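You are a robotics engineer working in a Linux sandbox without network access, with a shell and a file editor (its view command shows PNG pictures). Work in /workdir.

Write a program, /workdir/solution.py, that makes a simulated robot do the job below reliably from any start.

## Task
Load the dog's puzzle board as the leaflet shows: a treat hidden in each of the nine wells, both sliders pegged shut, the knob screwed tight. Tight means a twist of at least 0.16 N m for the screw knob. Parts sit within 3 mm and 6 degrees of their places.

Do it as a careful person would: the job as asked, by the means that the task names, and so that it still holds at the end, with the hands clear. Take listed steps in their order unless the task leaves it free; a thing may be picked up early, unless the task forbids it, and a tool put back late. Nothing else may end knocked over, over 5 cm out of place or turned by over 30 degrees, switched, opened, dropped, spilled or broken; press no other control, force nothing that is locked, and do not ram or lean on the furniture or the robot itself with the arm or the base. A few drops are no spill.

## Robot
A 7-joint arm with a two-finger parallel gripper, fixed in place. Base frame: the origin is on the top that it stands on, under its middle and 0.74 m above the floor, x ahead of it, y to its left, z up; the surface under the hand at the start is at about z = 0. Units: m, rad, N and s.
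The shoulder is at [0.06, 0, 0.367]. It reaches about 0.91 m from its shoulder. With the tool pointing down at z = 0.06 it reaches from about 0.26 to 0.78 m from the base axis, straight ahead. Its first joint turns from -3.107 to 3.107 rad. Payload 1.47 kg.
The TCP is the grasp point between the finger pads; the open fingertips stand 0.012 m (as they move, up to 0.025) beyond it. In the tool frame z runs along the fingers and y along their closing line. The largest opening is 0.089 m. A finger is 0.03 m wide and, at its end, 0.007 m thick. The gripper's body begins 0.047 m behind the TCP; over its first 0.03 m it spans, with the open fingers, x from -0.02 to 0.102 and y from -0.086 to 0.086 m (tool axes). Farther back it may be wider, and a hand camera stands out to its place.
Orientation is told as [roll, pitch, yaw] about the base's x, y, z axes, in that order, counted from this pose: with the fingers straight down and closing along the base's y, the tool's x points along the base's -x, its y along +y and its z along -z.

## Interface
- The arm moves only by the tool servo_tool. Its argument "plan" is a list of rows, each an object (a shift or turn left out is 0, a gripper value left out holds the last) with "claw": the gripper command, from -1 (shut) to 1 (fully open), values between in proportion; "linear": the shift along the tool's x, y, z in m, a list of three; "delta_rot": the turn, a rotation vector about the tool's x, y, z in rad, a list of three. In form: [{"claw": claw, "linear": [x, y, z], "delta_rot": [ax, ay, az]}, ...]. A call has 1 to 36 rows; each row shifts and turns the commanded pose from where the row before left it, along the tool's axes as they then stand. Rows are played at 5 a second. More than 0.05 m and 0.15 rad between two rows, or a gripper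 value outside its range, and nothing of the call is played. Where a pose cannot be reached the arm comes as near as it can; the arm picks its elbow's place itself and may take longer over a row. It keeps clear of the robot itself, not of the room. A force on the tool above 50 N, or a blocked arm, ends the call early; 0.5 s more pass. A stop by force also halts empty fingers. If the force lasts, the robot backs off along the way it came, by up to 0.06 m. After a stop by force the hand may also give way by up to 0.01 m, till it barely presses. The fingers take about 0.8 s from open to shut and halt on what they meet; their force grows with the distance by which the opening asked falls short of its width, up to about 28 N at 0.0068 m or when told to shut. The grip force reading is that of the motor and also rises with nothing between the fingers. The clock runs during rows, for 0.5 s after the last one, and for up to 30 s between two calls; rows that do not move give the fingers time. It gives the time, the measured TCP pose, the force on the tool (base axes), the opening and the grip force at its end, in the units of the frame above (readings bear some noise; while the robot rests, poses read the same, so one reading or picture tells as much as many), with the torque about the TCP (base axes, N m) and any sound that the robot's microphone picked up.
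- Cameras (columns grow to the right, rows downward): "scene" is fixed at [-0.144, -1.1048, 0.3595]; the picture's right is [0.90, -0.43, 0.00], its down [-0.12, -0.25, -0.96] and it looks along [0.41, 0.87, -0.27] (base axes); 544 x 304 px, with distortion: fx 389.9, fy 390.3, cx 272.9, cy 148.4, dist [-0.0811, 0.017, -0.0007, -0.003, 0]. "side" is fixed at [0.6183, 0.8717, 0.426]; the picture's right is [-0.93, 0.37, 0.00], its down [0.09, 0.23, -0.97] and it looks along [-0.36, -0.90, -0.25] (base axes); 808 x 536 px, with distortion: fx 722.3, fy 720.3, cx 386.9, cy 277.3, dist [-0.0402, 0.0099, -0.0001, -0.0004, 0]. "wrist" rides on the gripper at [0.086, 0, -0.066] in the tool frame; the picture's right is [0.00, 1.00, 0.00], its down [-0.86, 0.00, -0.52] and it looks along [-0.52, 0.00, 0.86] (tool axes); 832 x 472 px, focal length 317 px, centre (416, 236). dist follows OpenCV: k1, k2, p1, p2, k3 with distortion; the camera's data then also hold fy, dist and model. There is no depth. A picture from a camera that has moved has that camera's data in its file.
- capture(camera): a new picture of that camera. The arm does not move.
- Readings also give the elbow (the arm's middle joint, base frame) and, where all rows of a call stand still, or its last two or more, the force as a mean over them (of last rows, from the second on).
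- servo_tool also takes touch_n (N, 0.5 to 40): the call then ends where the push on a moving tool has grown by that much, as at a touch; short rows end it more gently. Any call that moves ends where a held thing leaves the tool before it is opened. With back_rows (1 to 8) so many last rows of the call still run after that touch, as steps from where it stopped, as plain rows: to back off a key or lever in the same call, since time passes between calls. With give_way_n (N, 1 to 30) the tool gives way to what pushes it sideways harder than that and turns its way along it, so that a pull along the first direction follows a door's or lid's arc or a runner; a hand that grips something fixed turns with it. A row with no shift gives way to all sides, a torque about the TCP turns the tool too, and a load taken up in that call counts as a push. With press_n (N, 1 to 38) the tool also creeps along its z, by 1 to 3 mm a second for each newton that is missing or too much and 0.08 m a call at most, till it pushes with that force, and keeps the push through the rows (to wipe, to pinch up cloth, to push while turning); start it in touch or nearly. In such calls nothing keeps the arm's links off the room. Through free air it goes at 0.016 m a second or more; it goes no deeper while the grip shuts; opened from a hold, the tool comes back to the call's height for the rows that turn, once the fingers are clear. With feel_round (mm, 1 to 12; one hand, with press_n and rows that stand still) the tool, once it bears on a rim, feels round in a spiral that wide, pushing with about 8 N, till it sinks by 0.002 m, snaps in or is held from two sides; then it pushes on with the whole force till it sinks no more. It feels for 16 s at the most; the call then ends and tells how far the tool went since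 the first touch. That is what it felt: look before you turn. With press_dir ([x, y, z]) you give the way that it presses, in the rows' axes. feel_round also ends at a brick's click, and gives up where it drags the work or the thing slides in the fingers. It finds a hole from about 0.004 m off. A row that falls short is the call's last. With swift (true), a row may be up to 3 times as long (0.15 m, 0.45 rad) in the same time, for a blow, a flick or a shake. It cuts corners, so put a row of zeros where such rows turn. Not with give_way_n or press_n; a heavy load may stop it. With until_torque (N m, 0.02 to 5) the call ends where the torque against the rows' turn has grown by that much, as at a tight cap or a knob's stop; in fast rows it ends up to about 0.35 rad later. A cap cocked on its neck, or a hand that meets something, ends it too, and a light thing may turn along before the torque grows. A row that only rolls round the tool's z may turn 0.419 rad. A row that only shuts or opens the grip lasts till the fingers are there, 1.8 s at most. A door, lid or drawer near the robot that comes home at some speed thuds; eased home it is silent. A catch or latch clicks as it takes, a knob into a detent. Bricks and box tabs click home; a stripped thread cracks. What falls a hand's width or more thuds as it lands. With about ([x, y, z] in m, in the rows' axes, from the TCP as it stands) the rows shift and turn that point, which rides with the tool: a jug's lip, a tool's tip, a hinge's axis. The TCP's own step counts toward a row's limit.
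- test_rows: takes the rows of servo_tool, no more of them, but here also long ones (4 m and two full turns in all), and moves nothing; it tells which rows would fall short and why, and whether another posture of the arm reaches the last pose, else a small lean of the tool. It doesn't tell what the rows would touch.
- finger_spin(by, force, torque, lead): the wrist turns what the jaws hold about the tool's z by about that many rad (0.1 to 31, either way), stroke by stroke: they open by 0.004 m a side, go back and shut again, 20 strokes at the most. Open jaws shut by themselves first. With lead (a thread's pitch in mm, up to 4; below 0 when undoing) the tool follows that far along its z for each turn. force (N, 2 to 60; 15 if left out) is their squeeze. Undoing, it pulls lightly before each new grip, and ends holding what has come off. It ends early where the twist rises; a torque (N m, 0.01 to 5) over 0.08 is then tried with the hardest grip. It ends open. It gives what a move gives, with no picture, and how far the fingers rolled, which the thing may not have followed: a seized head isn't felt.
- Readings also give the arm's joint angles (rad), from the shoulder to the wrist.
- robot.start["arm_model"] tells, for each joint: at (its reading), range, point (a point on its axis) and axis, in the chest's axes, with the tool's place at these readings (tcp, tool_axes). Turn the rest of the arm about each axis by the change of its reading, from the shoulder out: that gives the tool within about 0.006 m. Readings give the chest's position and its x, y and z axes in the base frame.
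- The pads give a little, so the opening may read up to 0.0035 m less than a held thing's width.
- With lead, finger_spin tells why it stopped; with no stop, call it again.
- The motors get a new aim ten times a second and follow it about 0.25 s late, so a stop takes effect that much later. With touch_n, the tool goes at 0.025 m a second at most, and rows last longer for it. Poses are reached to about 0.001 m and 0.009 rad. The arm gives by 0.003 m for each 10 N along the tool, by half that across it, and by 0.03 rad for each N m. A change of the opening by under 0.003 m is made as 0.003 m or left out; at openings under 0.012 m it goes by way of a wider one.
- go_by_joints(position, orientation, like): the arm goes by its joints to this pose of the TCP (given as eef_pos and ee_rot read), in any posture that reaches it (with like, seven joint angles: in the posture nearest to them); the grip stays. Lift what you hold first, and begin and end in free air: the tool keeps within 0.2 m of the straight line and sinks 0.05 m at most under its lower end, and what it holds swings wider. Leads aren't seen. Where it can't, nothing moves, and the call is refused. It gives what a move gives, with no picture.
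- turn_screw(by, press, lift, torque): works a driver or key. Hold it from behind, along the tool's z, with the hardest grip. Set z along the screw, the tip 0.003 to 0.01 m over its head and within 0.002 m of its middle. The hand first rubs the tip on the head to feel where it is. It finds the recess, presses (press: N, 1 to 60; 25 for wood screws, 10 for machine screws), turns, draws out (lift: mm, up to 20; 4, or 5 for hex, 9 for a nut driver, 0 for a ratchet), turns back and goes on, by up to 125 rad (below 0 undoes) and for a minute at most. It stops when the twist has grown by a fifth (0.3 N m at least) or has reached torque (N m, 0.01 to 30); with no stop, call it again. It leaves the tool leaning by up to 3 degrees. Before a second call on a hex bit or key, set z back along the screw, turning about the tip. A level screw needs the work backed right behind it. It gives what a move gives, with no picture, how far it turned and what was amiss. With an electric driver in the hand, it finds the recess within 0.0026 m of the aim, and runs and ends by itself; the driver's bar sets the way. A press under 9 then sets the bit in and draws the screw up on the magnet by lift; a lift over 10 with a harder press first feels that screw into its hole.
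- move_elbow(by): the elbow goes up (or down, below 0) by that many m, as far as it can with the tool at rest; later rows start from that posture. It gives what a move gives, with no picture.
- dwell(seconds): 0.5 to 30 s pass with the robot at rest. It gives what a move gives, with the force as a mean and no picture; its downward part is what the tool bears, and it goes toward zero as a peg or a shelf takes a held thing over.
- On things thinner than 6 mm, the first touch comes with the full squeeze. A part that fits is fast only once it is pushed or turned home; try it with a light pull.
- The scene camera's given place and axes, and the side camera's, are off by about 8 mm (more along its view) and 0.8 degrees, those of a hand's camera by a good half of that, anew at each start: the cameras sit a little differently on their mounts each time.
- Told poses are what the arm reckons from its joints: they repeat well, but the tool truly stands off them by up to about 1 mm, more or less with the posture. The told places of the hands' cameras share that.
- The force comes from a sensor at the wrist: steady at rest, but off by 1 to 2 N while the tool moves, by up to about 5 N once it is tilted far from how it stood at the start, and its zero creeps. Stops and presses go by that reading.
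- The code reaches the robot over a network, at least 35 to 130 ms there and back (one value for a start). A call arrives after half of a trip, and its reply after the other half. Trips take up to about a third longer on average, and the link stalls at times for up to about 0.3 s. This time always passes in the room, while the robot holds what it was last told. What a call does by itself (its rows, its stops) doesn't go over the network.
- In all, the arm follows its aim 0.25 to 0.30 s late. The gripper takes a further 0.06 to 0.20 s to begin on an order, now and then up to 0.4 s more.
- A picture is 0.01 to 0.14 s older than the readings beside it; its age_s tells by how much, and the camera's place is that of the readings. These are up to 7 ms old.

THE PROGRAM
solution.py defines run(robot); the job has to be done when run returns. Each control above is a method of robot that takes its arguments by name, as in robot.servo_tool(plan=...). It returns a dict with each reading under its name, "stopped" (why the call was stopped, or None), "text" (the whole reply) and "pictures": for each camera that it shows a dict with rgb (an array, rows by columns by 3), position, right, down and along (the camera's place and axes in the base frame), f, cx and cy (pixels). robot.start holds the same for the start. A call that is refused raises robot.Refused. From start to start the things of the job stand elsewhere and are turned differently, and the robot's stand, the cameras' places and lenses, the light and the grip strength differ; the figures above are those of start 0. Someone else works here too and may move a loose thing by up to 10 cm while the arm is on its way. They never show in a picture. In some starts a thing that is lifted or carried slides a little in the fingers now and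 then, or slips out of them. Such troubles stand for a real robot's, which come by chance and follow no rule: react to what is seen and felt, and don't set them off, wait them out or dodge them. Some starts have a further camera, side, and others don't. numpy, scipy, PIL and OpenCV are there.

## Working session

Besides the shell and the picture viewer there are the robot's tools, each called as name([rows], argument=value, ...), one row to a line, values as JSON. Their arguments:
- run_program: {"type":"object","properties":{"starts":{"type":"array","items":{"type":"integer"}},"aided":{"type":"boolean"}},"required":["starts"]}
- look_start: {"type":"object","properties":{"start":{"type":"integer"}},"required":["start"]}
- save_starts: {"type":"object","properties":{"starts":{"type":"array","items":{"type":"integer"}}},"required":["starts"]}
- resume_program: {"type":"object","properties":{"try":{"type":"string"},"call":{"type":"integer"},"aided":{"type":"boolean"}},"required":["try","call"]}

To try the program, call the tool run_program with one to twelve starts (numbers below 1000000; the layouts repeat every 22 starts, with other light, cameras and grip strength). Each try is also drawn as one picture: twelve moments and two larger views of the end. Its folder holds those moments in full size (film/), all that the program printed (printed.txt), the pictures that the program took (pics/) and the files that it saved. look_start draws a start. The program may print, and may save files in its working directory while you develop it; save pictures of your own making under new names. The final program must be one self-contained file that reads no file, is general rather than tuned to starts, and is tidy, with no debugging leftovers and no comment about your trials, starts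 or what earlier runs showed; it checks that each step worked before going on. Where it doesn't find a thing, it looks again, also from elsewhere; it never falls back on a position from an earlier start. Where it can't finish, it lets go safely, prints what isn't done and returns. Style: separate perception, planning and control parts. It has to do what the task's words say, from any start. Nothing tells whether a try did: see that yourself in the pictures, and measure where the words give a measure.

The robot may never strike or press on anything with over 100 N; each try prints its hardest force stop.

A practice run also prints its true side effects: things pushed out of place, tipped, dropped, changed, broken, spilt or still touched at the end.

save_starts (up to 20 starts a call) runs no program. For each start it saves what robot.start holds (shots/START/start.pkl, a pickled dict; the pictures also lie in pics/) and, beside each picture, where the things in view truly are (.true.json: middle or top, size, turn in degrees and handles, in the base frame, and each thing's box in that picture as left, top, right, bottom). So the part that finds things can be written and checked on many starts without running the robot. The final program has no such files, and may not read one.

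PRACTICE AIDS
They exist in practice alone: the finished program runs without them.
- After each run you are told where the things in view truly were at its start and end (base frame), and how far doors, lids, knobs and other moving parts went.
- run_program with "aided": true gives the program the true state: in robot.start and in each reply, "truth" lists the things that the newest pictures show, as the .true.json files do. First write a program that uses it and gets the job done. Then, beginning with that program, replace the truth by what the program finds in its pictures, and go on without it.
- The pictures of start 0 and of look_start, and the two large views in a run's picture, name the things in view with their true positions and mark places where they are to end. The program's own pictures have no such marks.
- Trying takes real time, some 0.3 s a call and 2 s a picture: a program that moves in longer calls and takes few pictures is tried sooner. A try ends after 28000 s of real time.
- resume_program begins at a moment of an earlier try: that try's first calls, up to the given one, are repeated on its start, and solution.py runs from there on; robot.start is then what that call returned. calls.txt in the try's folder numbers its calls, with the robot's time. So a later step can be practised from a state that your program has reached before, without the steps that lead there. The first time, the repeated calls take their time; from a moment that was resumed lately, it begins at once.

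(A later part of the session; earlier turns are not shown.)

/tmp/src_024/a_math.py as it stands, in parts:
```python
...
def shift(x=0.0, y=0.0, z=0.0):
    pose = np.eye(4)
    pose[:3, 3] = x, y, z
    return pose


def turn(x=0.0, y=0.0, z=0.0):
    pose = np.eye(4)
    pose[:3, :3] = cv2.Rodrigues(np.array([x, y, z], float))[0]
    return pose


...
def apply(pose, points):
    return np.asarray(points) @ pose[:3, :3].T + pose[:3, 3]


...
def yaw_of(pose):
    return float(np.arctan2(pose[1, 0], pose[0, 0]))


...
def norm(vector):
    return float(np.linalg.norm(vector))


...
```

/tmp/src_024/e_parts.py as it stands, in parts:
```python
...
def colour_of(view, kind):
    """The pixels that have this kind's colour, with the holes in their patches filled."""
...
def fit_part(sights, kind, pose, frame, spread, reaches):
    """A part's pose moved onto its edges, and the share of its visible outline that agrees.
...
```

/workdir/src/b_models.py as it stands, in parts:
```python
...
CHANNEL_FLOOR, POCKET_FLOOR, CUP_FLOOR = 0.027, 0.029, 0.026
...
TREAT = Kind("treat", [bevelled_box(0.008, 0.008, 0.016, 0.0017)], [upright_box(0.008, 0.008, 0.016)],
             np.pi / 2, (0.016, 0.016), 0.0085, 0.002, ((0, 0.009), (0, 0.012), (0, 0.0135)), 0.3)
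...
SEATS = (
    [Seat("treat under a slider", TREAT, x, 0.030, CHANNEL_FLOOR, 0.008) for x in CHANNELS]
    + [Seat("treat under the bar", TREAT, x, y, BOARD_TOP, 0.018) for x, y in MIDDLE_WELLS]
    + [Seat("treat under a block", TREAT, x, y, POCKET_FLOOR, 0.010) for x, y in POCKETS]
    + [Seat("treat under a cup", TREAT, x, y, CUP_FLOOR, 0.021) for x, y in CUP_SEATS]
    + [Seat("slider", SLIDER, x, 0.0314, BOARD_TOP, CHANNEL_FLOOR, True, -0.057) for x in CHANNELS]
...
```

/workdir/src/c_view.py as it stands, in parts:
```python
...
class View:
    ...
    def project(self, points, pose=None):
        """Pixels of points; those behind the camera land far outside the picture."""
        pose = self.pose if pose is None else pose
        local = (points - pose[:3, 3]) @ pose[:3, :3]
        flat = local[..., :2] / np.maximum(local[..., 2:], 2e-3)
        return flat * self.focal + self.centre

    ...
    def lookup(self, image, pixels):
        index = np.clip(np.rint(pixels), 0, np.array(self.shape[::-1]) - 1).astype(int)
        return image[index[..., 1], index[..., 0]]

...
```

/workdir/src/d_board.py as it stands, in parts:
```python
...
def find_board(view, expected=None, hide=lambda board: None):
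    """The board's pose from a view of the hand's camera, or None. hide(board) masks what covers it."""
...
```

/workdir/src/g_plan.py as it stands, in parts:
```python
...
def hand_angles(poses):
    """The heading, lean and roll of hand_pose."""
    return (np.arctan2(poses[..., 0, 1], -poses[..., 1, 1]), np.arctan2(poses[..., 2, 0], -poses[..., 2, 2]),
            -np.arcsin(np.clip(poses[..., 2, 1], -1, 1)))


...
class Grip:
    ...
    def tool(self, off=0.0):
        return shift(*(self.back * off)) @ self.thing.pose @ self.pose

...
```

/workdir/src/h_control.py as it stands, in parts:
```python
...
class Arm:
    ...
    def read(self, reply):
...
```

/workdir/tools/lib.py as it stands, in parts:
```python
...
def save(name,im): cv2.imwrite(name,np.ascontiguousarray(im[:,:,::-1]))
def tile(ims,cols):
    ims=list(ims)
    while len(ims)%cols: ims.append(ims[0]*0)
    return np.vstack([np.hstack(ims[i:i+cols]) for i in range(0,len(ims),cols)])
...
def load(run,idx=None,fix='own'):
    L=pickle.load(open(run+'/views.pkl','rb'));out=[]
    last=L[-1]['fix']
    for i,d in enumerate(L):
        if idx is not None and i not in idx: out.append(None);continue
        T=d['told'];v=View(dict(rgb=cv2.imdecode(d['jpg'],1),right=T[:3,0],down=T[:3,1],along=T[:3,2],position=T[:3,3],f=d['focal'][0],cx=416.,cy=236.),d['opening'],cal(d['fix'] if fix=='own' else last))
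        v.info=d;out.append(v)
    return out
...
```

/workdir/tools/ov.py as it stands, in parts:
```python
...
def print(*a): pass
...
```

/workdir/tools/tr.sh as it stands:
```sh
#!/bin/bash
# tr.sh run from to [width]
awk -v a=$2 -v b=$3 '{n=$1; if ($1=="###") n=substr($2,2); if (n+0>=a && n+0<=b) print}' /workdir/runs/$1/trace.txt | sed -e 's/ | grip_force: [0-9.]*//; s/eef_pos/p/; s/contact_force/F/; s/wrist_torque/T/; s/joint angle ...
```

```bash
cd /workdir && cat tools/devtail.py tools/pic.py; grep -n "under a cup" -A9 runs/034_start1079/log.txt | cut -c1-220 | head -50;  grep -n "under a cup" -A9 runs/034_start1032/log.txt | cut -c1-220 | head -50
```

```text
# ---- development only ----
import pickle as _pickle, time as _time, traceback as _tb, os as _os, builtins as _b
np.set_printoptions(suppress=True, linewidth=200, precision=3)
_run = run
_LOG, _JOB, _STATES, _RESUME, _HOOK, _MOVES = [], [], {}, [], [], []
_look = Arm.look
def _logged_look(self):
    v = _look(self)
    c = self.calibration
    _LOG.append(dict(told=v.told, fix=c and (c.mount, c.gains), opening=self.opening, focal=v.focal, jpg=cv2.imencode('.png', v.rgb)[1], clock=self.reply['clock'], call=self.robot.n, truth=self.robot.truth,
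                     board=getattr(_JOB[0].scene, 'board', None) if _JOB else None, state=_state()))
    return v
Arm.look = _logged_look
def _state():
    if not _JOB: return None
    j = _JOB[0]; s = j.scene; c = j.arm.calibration
    return dict(shut=[SEATS.index(x) for x in j.shut], tight=j.tight, lost=j.lost and KINDS.index(j.lost) + 1, fix=c and (c.mount, c.gains), bias=j.arm.bias, board=s.board, leaflet=s.leaflet, wall=s.wall and s.wall.pose, table=s.table, filled=[SEATS.index(x) for x in s.filled],
                loose=[(KINDS.index(t.kind), t.pose, t.misses, t.stray, t.sightings) for t in s.loose], last={KINDS.index(k): p for k, p in s.last_seen.items()},
                load=j.load and (KINDS.index(j.load.kind), j.load.held, j.load.opening), over=[(v.rgb, v.told, v.focal, v.opening) for v in s.overviews])
def _restore(j, d):
    s = j.scene; j.arm.calibration = Calibration(*d['fix']); j.arm.bias = d['bias']; j.arm.read(j.arm.reply)
    s.board, s.leaflet, s.table = d['board'], d['leaflet'], d['table']
    s.wall = None if d['wall'] is None else Prism(d['wall'], 3.0, 0.5, 0.0, 2.0)
    s.filled = [SEATS[i] for i in d['filled']]; s.loose = [Thing(KINDS[k], p, None, *m) for k, p, *m in d['loose']]
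    s.last_seen = {KINDS[k]: p for k, p in d['last'].items()}
    j.shut = [SEATS[i] for i in d.get('shut', [k for k in d['filled'] if k in (9, 10)])]
    j.tight = d.get('tight', len(d['filled']) > 15); j.lost = d['lost'] and KINDS[d['lost'] - 1]
    j.load = d['load'] and Load(KINDS[d['load'][0]], *d['load'][1:])
    s.overviews = [View(dict(rgb=r, right=T[:3, 0], down=T[:3, 1], along=T[:3, 2], position=T[:3, 3], f=f[0], cx=416., cy=236.), o, j.arm.calibration) for r, T, f, o in d['over']]
_init = Job.__init__
def _logged_init(self, robot):
    _init(self, robot); _JOB.append(self)
    if robot.start['clock'] > 0:
        here = np.array(robot.start['eef_pos'])
        for r in _RESUME:
            S = _pickle.load(open(f'/workdir/runs/{r}/states.pkl', 'rb'))
            hit = [d for d in S.values() if abs(d['clock'] - robot.start['clock']) < 0.3 and norm(d['eef'] - here) < 0.002]
            if hit: _restore(self, hit[-1]); break
        else: raise RuntimeError('no state to resume')
Job.__init__ = _logged_init
class _Spy:
    def __init__(s, r):
        s.r = r; s.start = r.start; s.Refused = r.Refused; s.n = 0; s.f = open('trace.txt', 'w'); s.truth = None; s.last = r.start
    def __getattr__(s, name):
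        def call(**k):
            if _JOB: _STATES[s.n] = dict(_state(), clock=s.last['clock'], eef=np.array(s.last['eef_pos']))
            for h in _HOOK: h(s, name, k)
            s.n += 1; before = s.last
            try: r = getattr(s.r, name)(**k)
            except s.r.Refused as e:
                s.f.write(f'{s.n} {name} REFUSED {e}\n'); s.f.flush(); raise
            s.truth = r.get('truth')
            if name in ('servo_tool', 'go_by_joints'): _MOVES.append(dict(n=s.n, name=name, k=k, q0=before['joint angles'], q1=r['joint angles'], t=r['clock'] - before['clock'], stopped=r['stopped'], p0=(before['eef_pos'], before['ee_rot']), p1=(r['eef_pos'], r['ee_rot'])))
            if 'eef_pos' in r: s.last = r
            a = {x: (len(y) if x == 'plan' else y) for x, y in k.items() if x != 'press_dir'}
            if 'plan' in k and 'claw' in k['plan'][0]: a['claw'] = round(k['plan'][0]['claw'], 2)
            t = ' | '.join(l for l in r['text'].split('\n') if not l.startswith(('chest', 'elbow', 'joints allow')))
            s.f.write(f"{s.n} {name} {a} -> {'pic %d %s' % (len(_LOG), r.get('opening')) if name == 'capture' else t}\n"); s.f.flush()
            return r
        return call
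if _os.path.exists('/workdir/dev.py'): exec(open('/workdir/dev.py').read())
def run(robot):
    spy = _Spy(robot); t0 = _time.time(); c0 = _time.process_time(); shown = []
    lf = open('log.txt', 'w')
    def p(*a):
        line = f'[{spy.n} p{len(_LOG) - 1}] ' + ' '.join(map(str, a))
        lf.write(line + '\n'); lf.flush(); spy.f.write('### ' + line + '\n')
        if str(a[0]).startswith(('SETBACK', 'Setback', 'Not done', 'Done', 'Stopped')):
            shown.append(1)
            if len(shown) < 9 or 'one' in str(a[0])[:8]: _b.print(line[:110])
    globals()['print'] = p
    try: _run(spy)
    except Exception: _b.print(_tb.format_exc()[-900:])
    finally:
        _pickle.dump(_LOG, open('views.pkl', 'wb')); _pickle.dump(_STATES, open('states.pkl', 'wb')); _pickle.dump((_MOVES, {k: robot.start.get(k) for k in ('arm_model', 'chest position')}), open('moves.pkl', 'wb'))
        if 'hardest press' in spy.last['text']: _b.print('ARM PRESSED', spy.last['text'].split('hardest press')[1][:50])
        _b.print('real', round(_time.time() - t0), 'cpu', round(_time.process_time() - c0))
# pic.py run cols scale idx[:x0,y0,x1,y1] ...
exec(open('/workdir/tools/lib.py').read())
run,cols,k='/workdir/runs/'+sys.argv[1].split('/')[-1],int(sys.argv[2]),float(sys.argv[3])
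A=[a.split(':') for a in sys.argv[4:]];V=load(run,[int(a[0]) for a in A]);ims=[];box=(0,0,832,472)
for a in A:
    if len(a)>1: box=eval(a[1])
    z=zoom(V[int(a[0])],box,k).copy();cv2.putText(z,a[0],(3,18),0,.6,(255,0,0),2);ims.append(z)
save('/tmp/a.png',tile(ims,cols))
44:[143 p26] fill ('treat under a cup', -0.064)
45-[147 p27]   take [0.228 0.296 0.004] off 0.9 2 swivel/lean 0.48 -0.15 [1.155, 0.248, -0.07, 2.581, -0.12, 0.449, -0.344]
46-[150 p27]   gripped 0.0148 23.6 [-1.127 -0.872  0.413]
47-[153 p27] Setback: the treat slipped out of the fingers.
48:[157 p27] fill ('treat under a cup', -0.064)
49-[160 p28]    well 1.7 0.0
50:[160 p28] fill ('treat under a cup', 0.0)
51-[164 p29]   take [0.238 0.341 0.004] off 1.2 2 swivel/lean 0.43 -0.15 [1.201, 0.339, -0.08, 2.419, -0.061, 0.524, -0.353]
52-[167 p29]   gripped 0.0148 24.1 [-0.734 -0.471  0.07 ]
53-[172 p30]   aim [0.309 0.066 0.   ] -88.86 swivel 0.32 [0.332, 0.192, -0.087, 2.632, -0.075, 0.464, -0.232]
54-[174 p30]   down [-0.057  0.271 -0.153] False
55-[177 p31]    well 1.7 0.0
56:[177 p31] fill ('treat under a cup', 0.064)
57-[181 p32]   take [0.274 0.287 0.004] off 1.0 3 swivel/lean 0.57 -0.16 [1.045, 0.283, -0.079, 2.525, -0.131, 0.468, -0.424]
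58-[184 p32]   gripped 0.0148 24.3 [-0.436  0.491  0.099]
59-[189 p33]    held treat 0.0 0.96 [-0.181 -0.004  0.089] [-0.     0.023  0.147]
60-[189 p33]   aim [0.309 0.067 0.   ] -88.89 swivel -0.51 [0.136, 0.18, -0.131, 2.66, 0.201, 0.445, 0.316]
61-[193 p33]   down [-0.941 -0.32  -1.08 ] False
62-[196 p34]    well 1.7 0.0
63-[196 p34] fill ('slider', -0.126)
64-[200 p35]   take [ 0.202 -0.243  0.   ] off 1.3 0 swivel/lean 0.4 -0.15 [-0.915, 0.099, -0.105, 2.779, -0.103, 0.405, -0.283]
65-[203 p35]   gripped 0.016 23.2 [ 0.283 -0.242 -0.472]
45:[147 p26] fill ('treat under a cup', -0.064)
46-[153 p27]   take [0.219 0.314 0.004] off 0.4 1 swivel/lean 0.33 -0.15 [1.005, 0.276, 0.105, 2.531, -0.161, 0.483, -0.183]
47-[156 p27]   gripped 0.0149 21.0 [ 0.482 -0.118 -0.667]
48-[161 p28]    held treat 0.0 0.96 [ 1.473 -0.004  0.485] [-0.001 -0.016 -0.009]
49-[161 p28]   aim [ 0.247  0.069 -0.   ] -88.96 swivel 0.06 [0.803, 0.122, -0.29, 2.759, 0.077, 0.417, -0.101]
50-[164 p28]   down [0.67  0.483 0.616] False
51-[167 p29]    well 1.8 0.0
52:[168 p29] fill ('treat under a cup', 0.0)
53-[172 p30]   take [0.231 0.359 0.004] off 0.9 1 swivel/lean 0.39 -0.15 [1.204, 0.367, -0.052, 2.372, -0.066, 0.55, -0.305]
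54-[175 p30]   gripped 0.0149 21.3 [ 1.053 -0.062 -0.693]
55-[180 p31]    held treat 0.0 1.0 [-0.241  0.005  0.119] [-0.004 -0.003 -0.024]
56-[180 p31]   aim [0.247 0.069 0.   ] -88.99 swivel 0.02 [0.51, 0.066, -0.229, 2.834, 0.045, 0.391, -0.047]
57-[184 p31]   down [-0.016  0.268 -0.029] False
58-[187 p32]    well 1.56 0.0
59:[187 p32] fill ('treat under a cup', 0.064)
60-[191 p33]   take [0.264 0.303 0.004] off 0.6 0 swivel/lean 0.53 -0.16 [1.168, 0.302, -0.152, 2.489, -0.056, 0.497, -0.435]
61-[194 p33]   gripped 0.0151 20.7 [-0.141  0.293  0.107]
62-[200 p34]    held treat 0.0 0.76 [ 0.338 -0.012 -0.087] [ 0.06  -0.004  0.388]
63-[200 p34]   aim [0.247 0.069 0.   ] -88.98 swivel -0.01 [0.063, 0.035, -0.037, 2.869, 0.005, 0.387, 0.005]
64-[204 p34]   down [-0.177  0.099  0.434] False
65-[207 p35]    well 1.82 0.0
66-[207 p35] fill ('slider', -0.126)
67-[211 p36]   take [ 0.147 -0.285 -0.   ] off 1.1 0 swivel/lean -0.16 -0.15 [-1.185, 0.133, -0.094, 2.723, 0.093, 0.436, 0.07]
68-[214 p36]   gripped 0.0161 20.2 [ 0.453 -0.193  0.056]
```

```bash
cd /workdir && cat > /tmp/e1.py <<'EOF'
import pickle,sys,numpy as np
run=sys.argv[1]; p=np.array(eval(sys.argv[2]))
L=pickle.load(open(f'/workdir/runs/{run}/views.pkl','rb'))
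last=None
for i,d in enumerate(L):
    for t in d['truth'] or []:
        if 'treat' in t['name'] and 'middle' in t and np.linalg.norm(np.array(t['middle'][:2])-p)<0.012:
            s=str({k:v for k,v in t.items() if k not in('box','name','size')})
            if s!=last: print(i,d['call'],s)
            last=s
EOF
python3 /tmp/e1.py 034_start1079 "(0.375,0.132)"; python3 /tmp/e1.py 034_start1032 "(0.313,0.006)"; tools/tr.sh 034_start1079 150 160 300
```

```text
150 {'plan': 1,'claw': -1.0} -> p: [0.2304,0.2996,0.0371] | r: [-0.005,-0.148,-1.642] | F: [0.2,-0.2,0.2] | T: [0.03,0.0,0.01] | o: 0.0148 | J: [1.131,0.412,-0.058,2.548,-0.105,0.323,-0.319]
### [150 p27]   gripped 0.0148 23.6 [-1.127 -0.872  0.413]
151 {'plan': 4} -> p: [0.2297,0.2989,0.082] | r: [-0.005,-0.148,-1.642] | F: [0.2,-0.1,-0.1] | T: [0.02,0.02,-0.02] | o: 0.0148 | J: [1.121,0.246,-0.045,2.578,-0.101,0.457,-0.328]
152 test_rows {'plan': 13} -> every row is in reach
153 {'plan': 13} -> p: [0.3784,0.1337,0.0981] | r: [0.002,-0.15,-2.595] | F: [-0.1,-0.2,0.0] | T: [0.03,-0.02,0.01] | o: 0.0 | J: [0.806,0.215,-0.375,2.567,0.119,0.525,-0.22] | stopped in row 12: the held thing left the tool
### [153 p27] Setback: the treat slipped out of the fingers.
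154 go_by_joints {'position': [0.37765450369616527,0.13420410280261727,0.0984491561662394],'orientation': [0.0020000000000000018,-0.1499999999999999,-2.5949999999999998],'like': [0.49886057364668596,0.19965308773001508,-0.08773320364928461,2.568241961542544,-0.008967848392162683,0.5214911951939122,-
155 test_rows {'plan': 8} -> every row is in reach
156 {'plan': 8} -> p: [0.4481,0.1632,0.3592] | r: [-0.005,0.197,-2.742] | F: [0.1,-0.1,0.2] | T: [0.01,0.02,0.01] | o: 0.0 | J: [0.478,-0.332,-0.075,2.337,-0.026,0.937,0.017]
157 go_by_joints {'position': [0.4464135820575079,0.16457382416862518,0.36],'orientation': [2.220446049250313e-16,0.20000000000000018,-2.7389593326767976],'like': [0.40257489451256084,-0.335936051203904,-7.582328111016055e-05,2.341809519206161,4.6361805507989796e-05,0.9356505858107201,-8.40115884262
### [157 p27] fill ('treat under a cup',-0.064)
158 test_rows {'plan': 6} -> every row is in reach
159 {'plan': 6,'claw': 1.0} -> p: [0.3948,0.1434,0.1811] | r: [-0.002,0.199,-2.617] | F: [0.0,-0.1,0.3] | T: [0.03,-0.01,0.01] | o: 0.0885 | J: [0.454,-0.173,-0.056,2.784,0.052,0.335,-0.175]
160 capture {'camera': 'wrist'} -> pic 28 None
### [160 p28]    well 1.7 0.0
### [160 p28] fill ('treat under a cup',0.0)
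```

```bash
cd /workdir && python3 - <<'EOF'
import pickle
L=pickle.load(open('/workdir/runs/034_start1032/views.pkl','rb'))
print(L[35]['truth'][:3])
EOF
```

```text
[{'name': 'puzzle board', 'centre': [0.248, 0.07, 0.031], 'size': [0.32, 0.21, 0.062], 'yaw': -89.0, 'tilt': 0, 'foot_top_z': [0.0, 0.062]}, {'name': 'liver treat', 'centre': [0.279, -0.055, 0.016], 'size': [0.016, 0.016, 0.016], 'yaw': 166.0, 'tilt': 0, 'foot_top_z': [0.008, 0.024]}, {'name': 'liver treat', 'centre': [0.178, 0.114, 0.018], 'size': [0.016, 0.016, 0.016], 'yaw': -132.0, 'tilt': 0, 'foot_top_z': [0.01, 0.026]}]
```

```bash
cd /workdir && sed -i "s/'middle'/'centre'/g" /tmp/e1.py; python3 /tmp/e1.py 034_start1079 "(0.375,0.132)"; python3 /tmp/e1.py 034_start1032 "(0.313,0.006)"; tools/tr.sh 034_start1032 200 207 300; sed -n 1,130p src/g_plan.py
```

```text
28 160 {'centre': [0.373, 0.134, 0.032], 'yaw': -133.0, 'tilt': 116, 'foot_top_z': [0.021, 0.043]}
38 219 {'centre': [0.374, 0.134, 0.032], 'yaw': -133.0, 'tilt': 118, 'foot_top_z': [0.021, 0.043]}
41 237 {'centre': [0.374, 0.134, 0.032], 'yaw': -133.0, 'tilt': 117, 'foot_top_z': [0.021, 0.042]}
53 318 {'centre': [0.373, 0.134, 0.032], 'yaw': -133.0, 'tilt': 117, 'foot_top_z': [0.021, 0.042]}
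55 470 {'centre': [0.373, 0.134, 0.032], 'yaw': -133.0, 'tilt': 115, 'foot_top_z': [0.021, 0.042]}
34 200 {'centre': [0.314, 0.006, 0.062], 'yaw': -179.0, 'tilt': 0, 'foot_top_z': [0.054, 0.071]}
35 207 {'centre': [0.314, 0.007, 0.031], 'yaw': -178.0, 'tilt': 14, 'foot_top_z': [0.021, 0.042]}
66 409 {'centre': [0.313, 0.006, 0.031], 'yaw': -178.0, 'tilt': 14, 'foot_top_z': [0.021, 0.042]}
70 587 {'centre': [0.312, 0.006, 0.031], 'yaw': -178.0, 'tilt': 14, 'foot_top_z': [0.021, 0.042]}
200 capture {'camera': 'wrist'} -> pic 34 None
### [200 p34]    held treat 0.0 0.76 [ 0.338 -0.012 -0.087] [ 0.06  -0.004  0.388]
### [200 p34]   aim [0.247 0.069 0.   ] -88.98 swivel -0.01 [0.063,0.035,-0.037,2.869,0.005,0.387,0.005]
201 {'plan': 2} -> p: [0.3174,0.0077,0.0708] | r: [0.002,-0.148,-3.126] | F: [-0.4,-0.2,-0.1] | T: [0.03,-0.05,-0.02] | o: 0.0151 | J: [0.065,0.119,-0.03,2.861,0.017,0.311,0.002]
202 {'plan': 1} -> p: [0.3175,0.0067,0.0726] | r: [0.009,-0.154,-3.137] | F: [-0.3,-0.3,-0.1] | T: [0.05,-0.04,-0.01] | o: 0.0151 | J: [0.07,0.113,-0.038,2.857,0.0,0.325,0.024]
203 {'plan': 1} -> p: [0.3175,0.0068,0.071] | r: [-0.006,-0.148,-3.126] | F: [-0.3,-0.3,-0.1] | T: [0.06,-0.05,-0.02] | o: 0.0151 | J: [0.056,0.119,-0.026,2.859,0.035,0.312,-0.019]
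204 {'plan': 3,'touch_n': 4} -> p: [0.317,0.0073,0.066] | r: [0.001,-0.154,-3.136] | F: [-0.2,-0.1,0.0] | T: [0.03,-0.03,-0.02] | o: 0.0151 | J: [0.065,0.145,-0.031,2.854,0.023,0.298,0.005]
### [204 p34]   down [-0.177  0.099  0.434] False
205 {'plan': 1,'claw': -0.44} -> p: [0.3169,0.0073,0.0659] | r: [0.001,-0.154,-3.136] | F: [-0.3,-0.1,0.0] | T: [0.03,-0.04,-0.02] | o: 0.0252 | J: [0.065,0.145,-0.031,2.854,0.023,0.298,0.005]
206 {'plan': 4} -> p: [0.3164,0.0075,0.1158] | r: [0.001,-0.154,-3.136] | F: [-0.3,-0.2,-0.1] | T: [0.03,-0.03,-0.01] | o: 0.0252 | J: [0.065,-0.094,-0.037,2.871,-0.005,0.518,0.026]
207 capture {'camera': 'wrist'} -> pic 35 None
### [207 p35]    well 1.82 0.0
### [207 p35] fill ('slider',-0.126)


# =============================================================================
# Planning: reach, clearance, viewpoints and routes
# =============================================================================

MAX_SWIVEL = 2.5
OVER_PARTS = 0.056  # above this, a way is clear even of parts that weren't seen or have been moved
LINK_RADIUS = 0.06
STROKE_STEPS = 6  # of HEADINGS, in one stroke on the knob


def hand_pose(position, heading, lean=0.0, roll=0.0):
    """The tool pointing down with its camera toward heading; a lean above zero swings the fingers that way."""
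    return shift(*position) @ turn(z=heading) @ turn(x=np.pi + roll) @ turn(y=lean)


def hand_angles(poses):
    """The heading, lean and roll of hand_pose."""
    return (np.arctan2(poses[..., 0, 1], -poses[..., 1, 1]), np.arctan2(poses[..., 2, 0], -poses[..., 2, 2]),
            -np.arcsin(np.clip(poses[..., 2, 1], -1, 1)))


def polar(positions):
    """Distance and direction from the arm's first axis."""
    dx, dy = positions[..., 0] - SHOULDER[0], positions[..., 1] - SHOULDER[1]
    return np.hypot(dx, dy), np.arctan2(dy, dx)


def from_polar(radius, azimuth, z):
    return np.array([SHOULDER[0] + radius * np.cos(azimuth), SHOULDER[1] + radius * np.sin(azimuth), z])


def swivel(poses):
    """How far the last joint is turned from the middle of its range, where the camera looks toward the robot."""
    return wrap(hand_angles(poses)[0] - polar(poses[..., :3, 3])[1])


def raised(pose, by):
    return shift(z=by) @ pose


def arm_chain(poses):
    """The wrist's two points and the elbow for each tool pose, with the elbow up."""
    axis = poses[:, :3, 2]
    flange = poses[:, :3, 3] - 0.2467 * axis
    outward = unit((flange - SHOULDER) * (1, 1, 0))
    wrist = flange - 0.076 * unit(outward - axis * (outward * axis).sum(1, keepdims=True))
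    span = np.linalg.norm(wrist - SHOULDER, axis=1, keepdims=True)
    along = np.clip((0.298 ** 2 - 0.351 ** 2 + span ** 2) / (2 * span), -0.298, 0.298)
    toward = unit(wrist - SHOULDER)
    elbow = SHOULDER + toward * along + np.cross(toward, np.cross(UP, outward)) * np.sqrt(0.298 ** 2 - along ** 2)
    return flange, wrist, elbow


def reach_strain(poses):
    """0 where the arm stands easily, rising to 1 where it is about fully folded or stretched."""
    span = np.linalg.norm(arm_chain(poses)[1] - SHOULDER, axis=1)
    return np.maximum(0, np.maximum((0.150 - span) / 0.047, (span - 0.612) / 0.032))


def wrist_bend(poses):
    """The angle of the sixth joint. Near zero, the arm has to swing its elbow far to turn the hand a little."""
    flange, wrist, elbow = arm_chain(poses)
    outward = unit((flange - SHOULDER) * (1, 1, 0))
    forearm, hand = (np.arctan2((way * outward).sum(1), -way[:, 2]) for way in (wrist - elbow, poses[:, :3, 2]))
    return forearm - 0.2225 - hand


def hand_balls(opening):
    """The hand as balls (x, y, z, radius) in the tool frame; the fingers' corners are bare points."""
    inner, tip = opening / 2, tip_reach(opening)
    balls = [(0.09, 0, -0.074, 0.025), (0.06, 0, -0.105, 0.014), (-0.043, 0, -0.105, 0.029),
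             (0, 0, -0.068, 0.025), (0, 0, -0.15, 0.047), (0, 0, -0.2, 0.05)]
    for s in (-1, 1):
        for x in np.linspace(-0.015, 0.015, 5):
            balls += [(x, s * (inner + y), tip - z, 0) for y, z in ((0, 0), (0.007, 0), (0.0105, 0.014), (0.0105, 0.026))]
        balls += [(x, s * (inner + 0.011), tip - 0.044, 0.013) for x in (-0.008, 0.008)]
        balls += [(0, s * (inner + 0.028), tip - 0.074, 0.018), (0, s * 0.035, -0.068, 0.025),
                  (0, s * 0.022, -0.105, 0.04)]
    return np.array(balls, float)


def is_tall(obstacle):
    """Whether the arm's links may meet it."""
    return obstacle.top > 0.15 and obstacle is not ROBOT_COLUMN


def clearances(poses, balls, obstacles):
    """For each obstacle and tool pose, the gap to the nearest part of the hand, its load or the forearm."""
    flange, wrist, elbow = arm_chain(poses)
    links = np.stack([flange, wrist] + [wrist + (elbow - wrist) * s for s in (0.2, 0.4, 0.6, 0.8, 1)], axis=1)
    hand = balls[:, :3] @ poses[:, :3, :3].transpose(0, 2, 1) + poses[:, None, :3, 3]
    gaps = []
    for obstacle in obstacles:
        nearest = (obstacle.distance(hand) - balls[:, 3]).min(1)
        if is_tall(obstacle):
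            nearest = np.minimum(nearest, obstacle.distance(links).min(1) - LINK_RADIUS)
        gaps.append(nearest)
    return np.array(gaps)


def near(obstacles, poses, within=0.2):
    """Leaves out the low obstacles that are far from all these tool poses."""
    return [o for o in obstacles if o.top > 0.09 or o.distance(poses[:, :3, 3]).min() < within]


def pose_cost(poses, balls, obstacles, least_gap):
    """How awkward each tool pose is; infinite where it is out of reach or too near to something."""
    gaps = clearances(poses, balls, near(obstacles, poses))
    strain = reach_strain(poses)
    turned = np.abs(swivel(poses))
    sideways = np.abs((np.cross(unit((poses[:, :3, 3] - SHOULDER) * (1, 1, 0)), poses[:, :3, 2]))[:, 2])
    cost = 3 * np.exp(-np.maximum(gaps, 0) / 0.004).max(0) + 2 * strain + 0.15 * turned ** 2 + 6 * sideways ** 2
    cost += 15 * np.clip(0.2 - wrist_bend(poses), 0, 0.3)
    return np.where((gaps.min(0) > least_gap) & (strain < 1) & (turned < MAX_SWIVEL), cost, np.inf)


def viewpoints(target, distance, balls, obstacles, wish):
    """Tool poses whose camera is aimed at the target, the best first. wish adds a cost to each pose."""
    poses, costs = [], []
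    for heading, lean in itertools.product(HEADINGS, (-0.3, -0.15, 0.0, 0.2, 0.4, 0.55)):
        pose = hand_pose((0, 0, 0), heading, lean)
        pose = shift(*(target - apply(pose @ CAMERA_MOUNT, (0, 0, distance)))) @ pose
        poses.append(pose)
        costs.append(1.0 * (0.3 - lean) ** 2 + wish(pose))
    costs = costs + pose_cost(np.array(poses), balls, obstacles, 0.02)
    return [poses[i] for i in np.argsort(costs) if np.isfinite(costs[i])]
```

```bash
cd /workdir && ls runs | sed 's/_start.*//' | sort | uniq -c | tr '\n' ' '; cat > /tmp/e2.py <<'EOF'
import pickle,sys,glob,os,numpy as np
seats=[(-0.126,0.030),(0.126,0.030),(-0.036,-0.004),(0.036,-0.004),(-0.045,-0.068),(0.045,-0.068),(-0.064,0.066),(0,0.066),(0.064,0.066)]
out=[]
for run in sorted(glob.glob('/workdir/runs/*')):
    if int(os.path.basename(run)[:3])<int(sys.argv[1]) or not os.path.exists(run+'/views.pkl'): continue
    try: L=pickle.load(open(run+'/views.pkl','rb'))
    except Exception as e: continue
    got={}
    for i,d in enumerate(L):
        T=d['truth'] or []
        b=[t for t in T if t['name']=='puzzle board']
        if not b or not d['state']: continue
        b=b[0];a=np.radians(b['yaw']);R=np.array([[np.cos(a),np.sin(a)],[-np.sin(a),np.cos(a)]])
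        for t in T:
            if 'treat' in t['name'] and t['centre'][2]<0.04:
                p=R@(np.array(t['centre'][:2])-b['centre'][:2])
                for k,s in enumerate(seats):
                    if np.linalg.norm(p-s)<0.012 and k not in got: got[k]=(os.path.basename(run),i,k,*(p-s)*1e3,t['centre'][2],t['tilt'],(t['yaw']-b['yaw'])%90)
    out+=got.values()
pickle.dump(out,open('/tmp/e2.pkl','wb'))
for name,ks in (('slider',(0,1)),('bar',(2,3)),('block',(4,5)),('cup',(6,7,8))):
    A=np.array([o[3:] for o in out if o[2] in ks]);r=np.hypot(A[:,0],A[:,1]);t=np.abs((A[:,3]+45)%90-45)
    print(name,len(A),'mean',A[:,:2].mean(0).round(2),'r pct',np.percentile(r,[50,90,97,100]).round(1),'tilted',(t>4).sum(),'rolled',((A[:,3]>45)).sum())
for o in out:
    if abs((o[6]+45)%90-45)>4: print(o[:3],np.round(o[3:],3))
EOF
python3 /tmp/e2.py 15
```

```text
      1 003       1 004       1 005       1 006       2 007       8 008       1 009       2 010       1 011       1 012       1 013       1 014       1 015       2 016       6 017       1 018       3 019      12 020      12 021       2 022       2 023      12 024       1 025       1 026       1 027       1 028      12 029       6 034 slider 128 mean [-0.03  0.1 ] r pct [1.1 2.2 3.4 4.1] tilted 0 rolled 0
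bar 130 mean [-0.05 -0.13] r pct [0.8 1.5 1.8 3. ] tilted 0 rolled 0
block 130 mean [-0.03 -0.13] r pct [0.9 1.8 2.2 3.3] tilted 0 rolled 0
cup 194 mean [-0.2  -0.05] r pct [1.  1.9 2.2 3.4] tilted 7 rolled 1
('017_start4', 35, 8) [ 1.642e+00 -6.080e-01  3.100e-02  1.900e+01  7.700e+01]
('019_start15', 73, 6) [9.42e-01 7.58e-01 3.10e-02 2.00e+01 6.50e+01]
('020_start117', 31, 7) [-7.530e-01  2.113e+00  3.100e-02  1.400e+01  5.800e+01]
('024_start125', 37, 8) [-1.488e+00 -3.020e-01  3.100e-02  2.000e+01  5.900e+01]
('024_start130', 31, 6) [-1.873 -0.84   0.031 20.    30.   ]
('034_start1032', 35, 8) [ 0.142 -1.11   0.031 14.     1.   ]
('034_start1079', 28, 6) [-2.890e+00 -1.823e+00  3.200e-02  1.160e+02  4.600e+01]
```

```bash
cd /workdir && cat tools/lib.py; cat > /tmp/e3.py <<'EOF'
exec(open('/workdir/tools/lib.py').read())
ims=[]
for run,idx in (('034_start1032',[32,34,35]),('024_start130',[30,31]),('024_start125',[36,37]),('020_start117',[30,31])):
    L=pickle.load(open(f'/workdir/runs/{run}/views.pkl','rb'))
    for i in idx:
        d=L[i]
        rgb=cv2.imdecode(d['jpg'],1)
        ims.append(cv2.resize(rgb[100:400,266:566],None,fx=1.6,fy=1.6,interpolation=cv2.INTER_CUBIC))
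    del L
save('/tmp/a.png',tile(ims,3))
EOF
python3 /tmp/e3.py
```

```text
import glob,pickle,json,sys,time
for f in sorted(glob.glob('/workdir/src/*.py')): exec(compile(open(f).read(),f,'exec'))
np.set_printoptions(suppress=True,linewidth=200)
def save(name,im): cv2.imwrite(name,np.ascontiguousarray(im[:,:,::-1]))
def tile(ims,cols):
    ims=list(ims)
    while len(ims)%cols: ims.append(ims[0]*0)
    return np.vstack([np.hstack(ims[i:i+cols]) for i in range(0,len(ims),cols)])
def zoom(view,box,k,pts=(),cols=((0,255,0),(255,0,255),(0,0,255))):
    x0,y0=int(box[0]),int(box[1]);x1,y1=x0+int(round(box[2]-box[0])),y0+int(round(box[3]-box[1]))
    pad=cv2.copyMakeBorder(view.rgb,300,300,300,300,cv2.BORDER_CONSTANT)
    im=cv2.resize(pad[y0+300:y1+300,x0+300:x1+300],None,fx=k,fy=k,interpolation=cv2.INTER_CUBIC)
    for P,c in zip(pts,cols):
        for u in P: cv2.circle(im,tuple(int(round(a)) for a in np.clip((u-(x0,y0)+.5)*k-.5,-9999,9999)),1,c,-1)
    return im
def load(run,idx=None,fix='own'):
    L=pickle.load(open(run+'/views.pkl','rb'));out=[]
    last=L[-1]['fix']
    for i,d in enumerate(L):
        if idx is not None and i not in idx: out.append(None);continue
        T=d['told'];v=View(dict(rgb=cv2.imdecode(d['jpg'],1),right=T[:3,0],down=T[:3,1],along=T[:3,2],position=T[:3,3],f=d['focal'][0],cx=416.,cy=236.),d['opening'],cal(d['fix'] if fix=='own' else last))
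        v.info=d;out.append(v)
    return out
def cal(f): return Calibration() if f is None else Calibration(*f) if isinstance(f,tuple) else Calibration(f,np.ones(3))
def scene_of(d):
    s=Scene();s.board,s.leaflet,s.table=d['board'],d['leaflet'],d['table']
    s.wall=None if d['wall'] is None else Prism(d['wall'],3.0,0.5,0.0,2.0)
    s.filled=[SEATS[i] for i in d['filled']];s.loose=[Thing(KINDS[k],p,None,*m) for k,p,*m in d['loose']]
    s.overviews=[View(dict(rgb=r,right=T[:3,0],down=T[:3,1],along=T[:3,2],position=T[:3,3],f=f[0],cx=416.,cy=236.),o,cal(d['fix'])) for r,T,f,o in d['over']]
    return s
```

View /tmp/a.png

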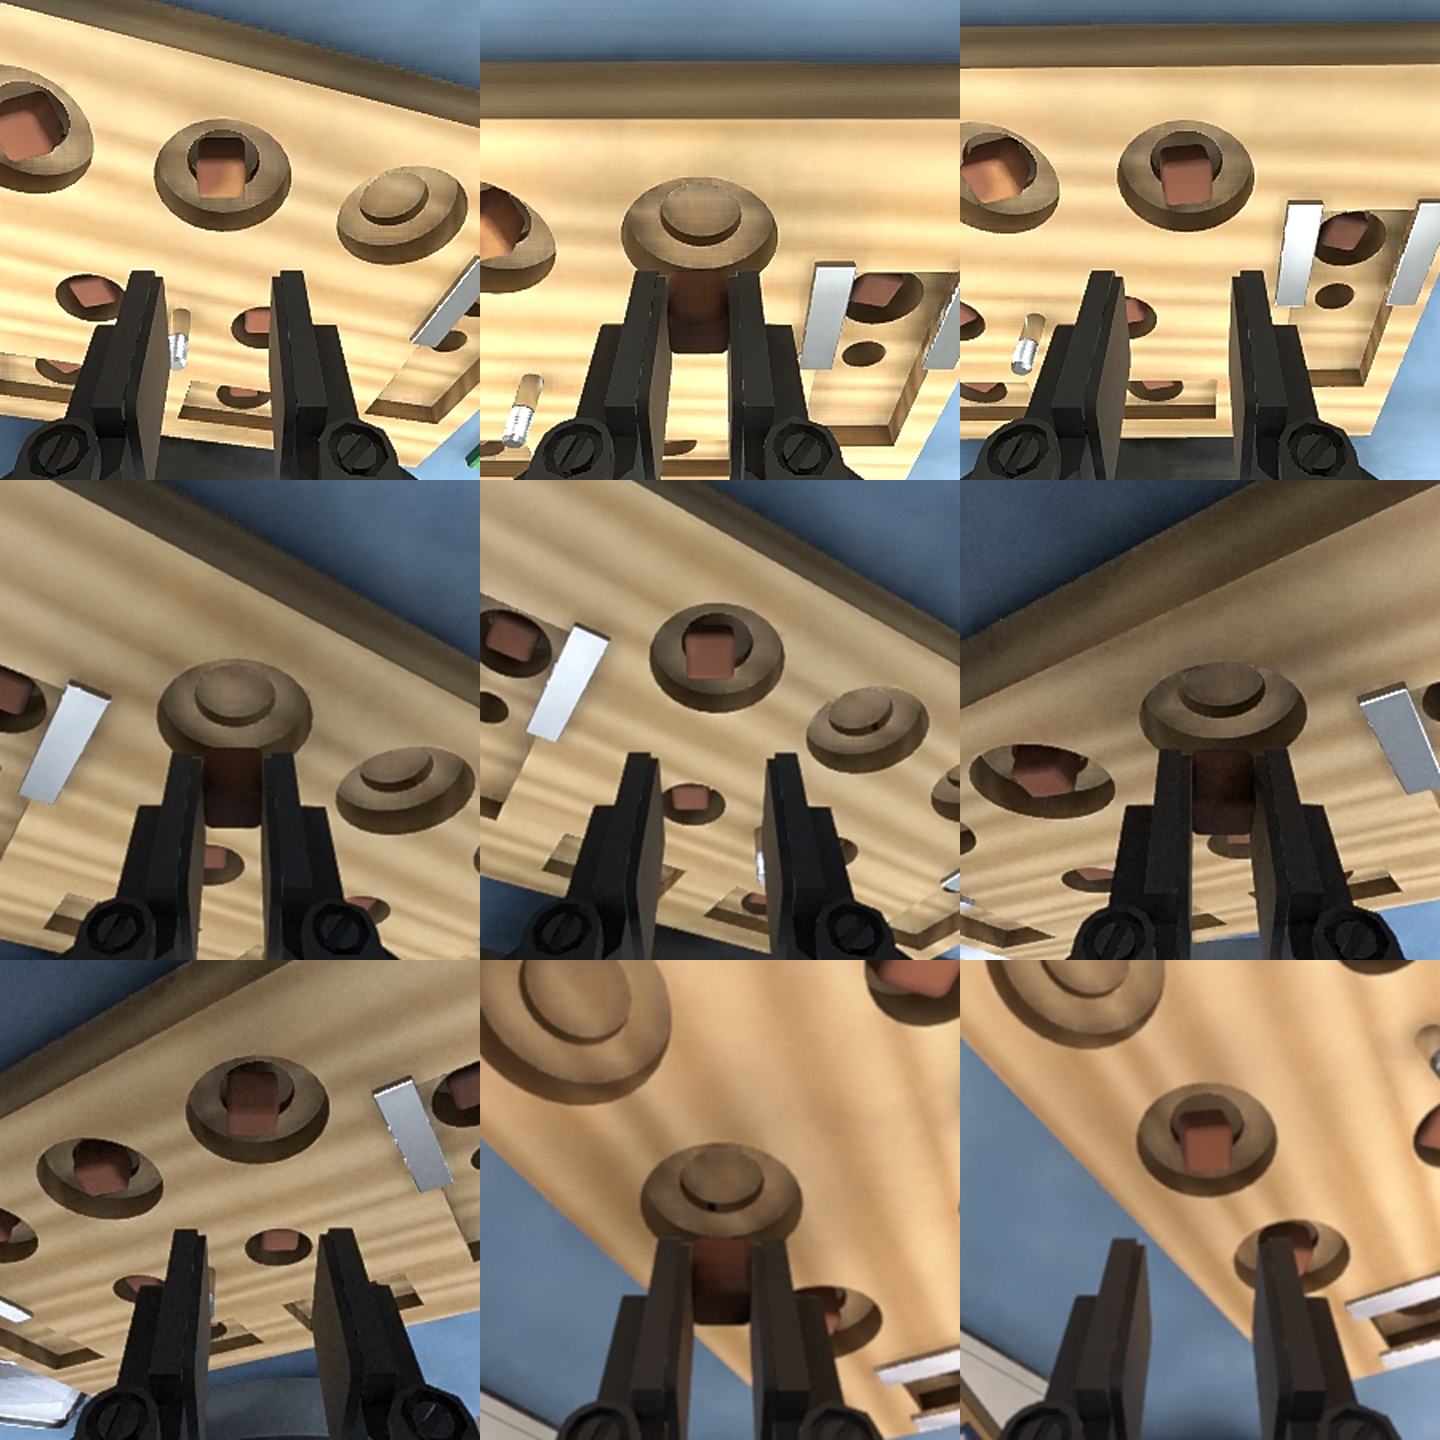

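```bash
cd /workdir && for r in "017_start4 35" "019_start15 73" "020_start117 31" "024_start125 37" "024_start130 31"; do set -- $r; echo $1; grep -E " p$(($2-1))\]| p$2\]" runs/$1/log.txt | cut -c1-170; done; cat > /tmp/e4.py <<'EOF'
exec(open('/workdir/tools/lib.py').read())
for run,idx in (('034_start1032',[28,31,34]),('034_start1009',None),('034_start1045',None)):
    lines=open(f'/workdir/runs/{run}/log.txt').read().split('\n')
    idx=[];cur=None
    for l in lines:
        if 'fill (' in l: cur=l.split('fill ')[1]
        if ' aim ' in l and 'under a cup' in cur: idx.append((int(l.split(' p')[1].split(']')[0]),eval(cur)[1]))
    V=load('/workdir/runs/'+run,[i for i,_ in idx])
    for i,x in idx:
        v=V[i];b=find_board(v,v.info['board'])
        a=np.arange(48)*np.pi/24;d=np.c_[np.cos(a),np.sin(a),0*a]
        rs=np.arange(0.009,0.017,0.0001)
        P=apply(b,d[:,None]*rs[None,:,None]+(x,0.066,CUP_FLOOR));px=v.project(P)
        red=map_coordinates(v.smooth[...,0],[px[...,1],px[...,0]],order=1)
        g=red[:,6:]-red[:,:-6];k=g.argmax(1);ok=(g.max(1)>15)&~v.lookup(v.fingers,px[:,40])
        r=rs[3:-3][k][ok];A=np.c_[np.ones(ok.sum()),d[ok,:2]]
        print(run,i,ok.sum(),(np.linalg.lstsq(A,r,rcond=None)[0]*1e3).round(2),np.median(r).round(4))
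EOF
python3 /tmp/e4.py; grep -n "def release_height" -A22 src/g_plan.py; grep -n "WELL_RADIUS" src/*.py | cut -c1-170
```

```text
017_start4
[162 p34]    held treat 0.96 [-0.759  0.     0.177] [0.053 0.    0.   ]
[162 p34]   aim [ 0.274 -0.066  0.   ] -100.41 swivel 0.04 [0.019, 0.473, -0.483, 2.297, 0.234, 0.993, -0.22]
[166 p34]   down [-0.264  0.174 -0.02 ] False
[169 p35]    well 2.28 0.0
[169 p35] fill ('slider', -0.126)
019_start15
[473 p72]    held treat 0.76 [-0.086  0.047 -0.033] [-0.002 -0.035 -0.108]
[475 p72] Setback: the treat slipped out of the fingers.
[475 p72] fill ('treat under a cup', -0.064)
[478 p73]    well 1.67 0.0
[478 p73] fill ('treat under a cup', 0.0)
020_start117
[163 p30]    held treat 0.85 [ 0.989 -0.011 -0.063] [-0.008 -0.074  0.481]
[163 p30]   aim [ 0.348 -0.31  -0.001] -4.08 swivel 0.09 [-0.571, 0.325, -0.112, 2.419, 0.051, 0.55, -0.124]
[167 p30]   down [-0.04   0.604  1.012] False
[170 p31]    well 1.82 0.0
[170 p31] fill ('treat under a cup', 0.064)
024_start125
[209 p36]    held treat 0.0 0.76 [-0.11   0.012  0.091] [-0.074 -0.007 -0.235]
[209 p36]   aim [ 0.318 -0.147  0.   ] -95.17 swivel -0.01 [-0.431, 0.433, -0.162, 2.243, 0.103, 0.777, -0.063]
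[213 p36]   down [-0.011  0.322  0.225] False
[216 p37]    well 1.98 0.0
[216 p37] fill ('slider', -0.126)
024_start130
[165 p30]    held treat 0.0 1.0 [ 0.742 -0.027  0.375] [-0.039  0.001 -0.256]
[165 p30]   aim [ 0.247  0.07  -0.   ] -89.02 swivel 0.05 [0.599, 0.112, -0.098, 2.763, 0.009, 0.417, -0.049]
[168 p30]   down [-0.661  0.776 -0.171] False
[171 p31]    well 1.66 0.0
[171 p31] fill ('treat under a cup', 0.0)
034_start1032 28 46 [13.35 -0.84  1.2 ] 0.0125
034_start1032 31 46 [13.26 -0.22  1.41] 0.0125
034_start1032 34 45 [13.34  0.01  1.61] 0.0124
034_start1009 28 35 [12.57  0.44  0.51] 0.0122
034_start1009 31 29 [12.65  0.51  0.43] 0.0122
034_start1009 34 29 [12.34  0.02  0.23] 0.0123
034_start1045 29 47 [12.24 -0.13 -0.37] 0.0124
034_start1045 32 41 [12.75  0.22  0.34] 0.0124
034_start1045 35 47 [12.36 -0.1  -0.21] 0.0123
403:def release_height(seat, board, grip, width):
404-    """How low a part can be brought before the fingers would touch the board."""
405-    tool = board @ seat.entry(seat.floor) @ grip
406-    lifts = np.arange(0, 0.045, 0.0005)
407-    gaps = clearances(np.array([raised(tool, z) for z in lifts]), hand_balls(width + 0.008),
408-                      [body.at(board) for body in [BOARD_SLAB] + RAILS]).min(0)
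409-    return seat.floor + lifts[np.argmax(gaps > 0.0014)]
410-
411-
412-def taking_costs(poses, width, obstacles):
413-    """For both ways back, straight up and along the tool: each tool pose's cost of gripping there, and that way."""
414-    balls = hand_balls(width + JAW_PLAY)
415-    there = pose_cost(poses, balls, obstacles, 0.001)
416-    backs = np.stack([np.tile(UP, (len(poses), 1)), -poses[:, :3, 2]])
417-    if not np.isfinite(there).any():
418-        return np.stack([there, there]), backs
419-    upward, axial = (pose_cost(hover, balls, obstacles, 0.004) for hover in (raised(poses, HOVER), poses @ shift(z=-HOVER)))
420-    return np.stack([np.maximum(there, upward), np.maximum(there, axial) + 0.5]), backs
421-
422-
423-def giving_costs(seat, board, grip, width, obstacles):
424-    """The cost of bringing a part into its seat, for each of HEADINGS as the part's turn there."""
425-    grips = np.array([turn(z=heading) @ grip for heading in HEADINGS])
src/b_models.py:43:WELL_RADIUS = 0.0143
src/b_models.py:188:RECESSES = ([cylinder(WELL_RADIUS, seat.floor, 1, seat.x, seat.y) for seat in SEATS if seat.kind is TREAT]
src/d_board.py:27:        circle(x, y, WELL_RADIUS)
src/e_parts.py:177:    well = within(WELL_RADIUS, seat.rim, max(seat.rim, top)) & within(WELL_RADIUS, seat.floor, top)
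src/f_scene.py:120:        hulls += [apply(self.board @ seat.home(), lathe((WELL_RADIUS, 0), (WELL_RADIUS, TREAT.height)))
```

```bash
cd /workdir && cat > /tmp/e5.py <<'EOF'
exec(open('/workdir/tools/lib.py').read())
import collections
out=pickle.load(open('/tmp/e2.pkl','rb'))
by=collections.defaultdict(list)
for o in out:
    if o[2]>=6 and int(o[0][:3])>=20 and o[0][:3] not in('022','023','025','026','027','028'): by[o[0]].append(o)
res=[]
for run,os_ in by.items():
    log=open(f'/workdir/runs/{run}/log.txt').read().split('\n')
    V=load('/workdir/runs/'+run,[o[1] for o in os_]+[o[1]-1 for o in os_])
    for o in os_:
        i=o[1];v=V[i];seat=SEATS[o[2]]
        dn=[l for l in log if f' p{i-1}]' in l and ' down ' in l]
        if not dn: continue
        down=np.array([float(a) for a in dn[-1].split('[')[2].split(']')[0].split()])
        b=find_board(v,v.info['board'])
        if b is None: continue
        a=V[i-1];ld=v.info['state']['load'];held=a.info['state']['load'][1]
        yaw=yaw_of(a.tool@held)
        home=shift(*apply(b,(seat.x,seat.y,seat.floor)))@turn(z=yaw)
        # treat seen above the ledge
        shown=replace(TREAT,hulls=[np.c_[h[:,:2],np.maximum(h[:,2],0.002)] for h in TREAT.hulls]);v.masks[shown]=colour_of(v,TREAT)
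        pose,ag=fit_part([(v,v.fingers)],shown,home,home,(0.003,0.003,1e-6,1e-6,1e-6,0.2),(6,3,2))
        h=hand_angles(a.tool)[0];R=np.array([[np.cos(h),np.sin(h)],[-np.sin(h),np.cos(h)]])
        e=R@(pose-home)[:2,3]*1e3;Rb=np.array([[np.cos(yaw_of(b)),-np.sin(yaw_of(b))],[np.sin(yaw_of(b)),np.cos(yaw_of(b))]])
        res.append((run,i,*e,*(R@Rb@np.array(o[3:5])),*(R@down[:2]),ag,o[6],hand_angles(a.tool)[1],*(held[:3,3]*1e3)))
    del V
pickle.dump(res,open('/tmp/e5.pkl','wb'))
A=np.array([r[2:] for r in res]);f=A[:,7]<4
print(len(A),'fit mean',A[f,:2].mean(0),'sd',A[f,:2].std(0),'truth mean',A[f,2:4].mean(0),'sd',A[f,2:4].std(0),'down mean',A[f,4:6].mean(0),'sd',A[f,4:6].std(0))
print('fit-down',(A[f,:2]-A[f,4:6]).mean(0),(A[f,:2]-A[f,4:6]).std(0),'agree',np.percentile(A[f,6],[0,5,25,50]))
print(A[~f].round(2))
EOF
python3 /tmp/e5.py
```

```text
156 fit mean [-0.1243386   0.02629612] sd [0.66311158 0.47128041] truth mean [-0.13766243  0.03892393] sd [0.81509187 0.72932322] down mean [0.02304055 0.02521503] sd [0.44155823 0.36491747]
fit-down [-0.14737915  0.00108109] [0.64927307 0.39554353] agree [0.44444444 0.64597902 0.75353774 0.79245283]
[[-3.57  0.3  -1.72  1.44 -0.37  0.48  0.77 14.   -0.15  1.07 -0.   33.97]
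 [-1.94  1.16 -1.    1.14 -0.19  0.26  0.72 20.   -0.3   2.86 -0.   32.81]
 [-0.14  2.45  0.21  2.04 -0.17  1.01  0.66 20.   -0.15  1.82 -0.   33.8 ]
 [-2.94  0.02 -1.11 -0.14 -0.18  0.1   0.86 14.   -0.15  1.69 -0.   33.42]]
```

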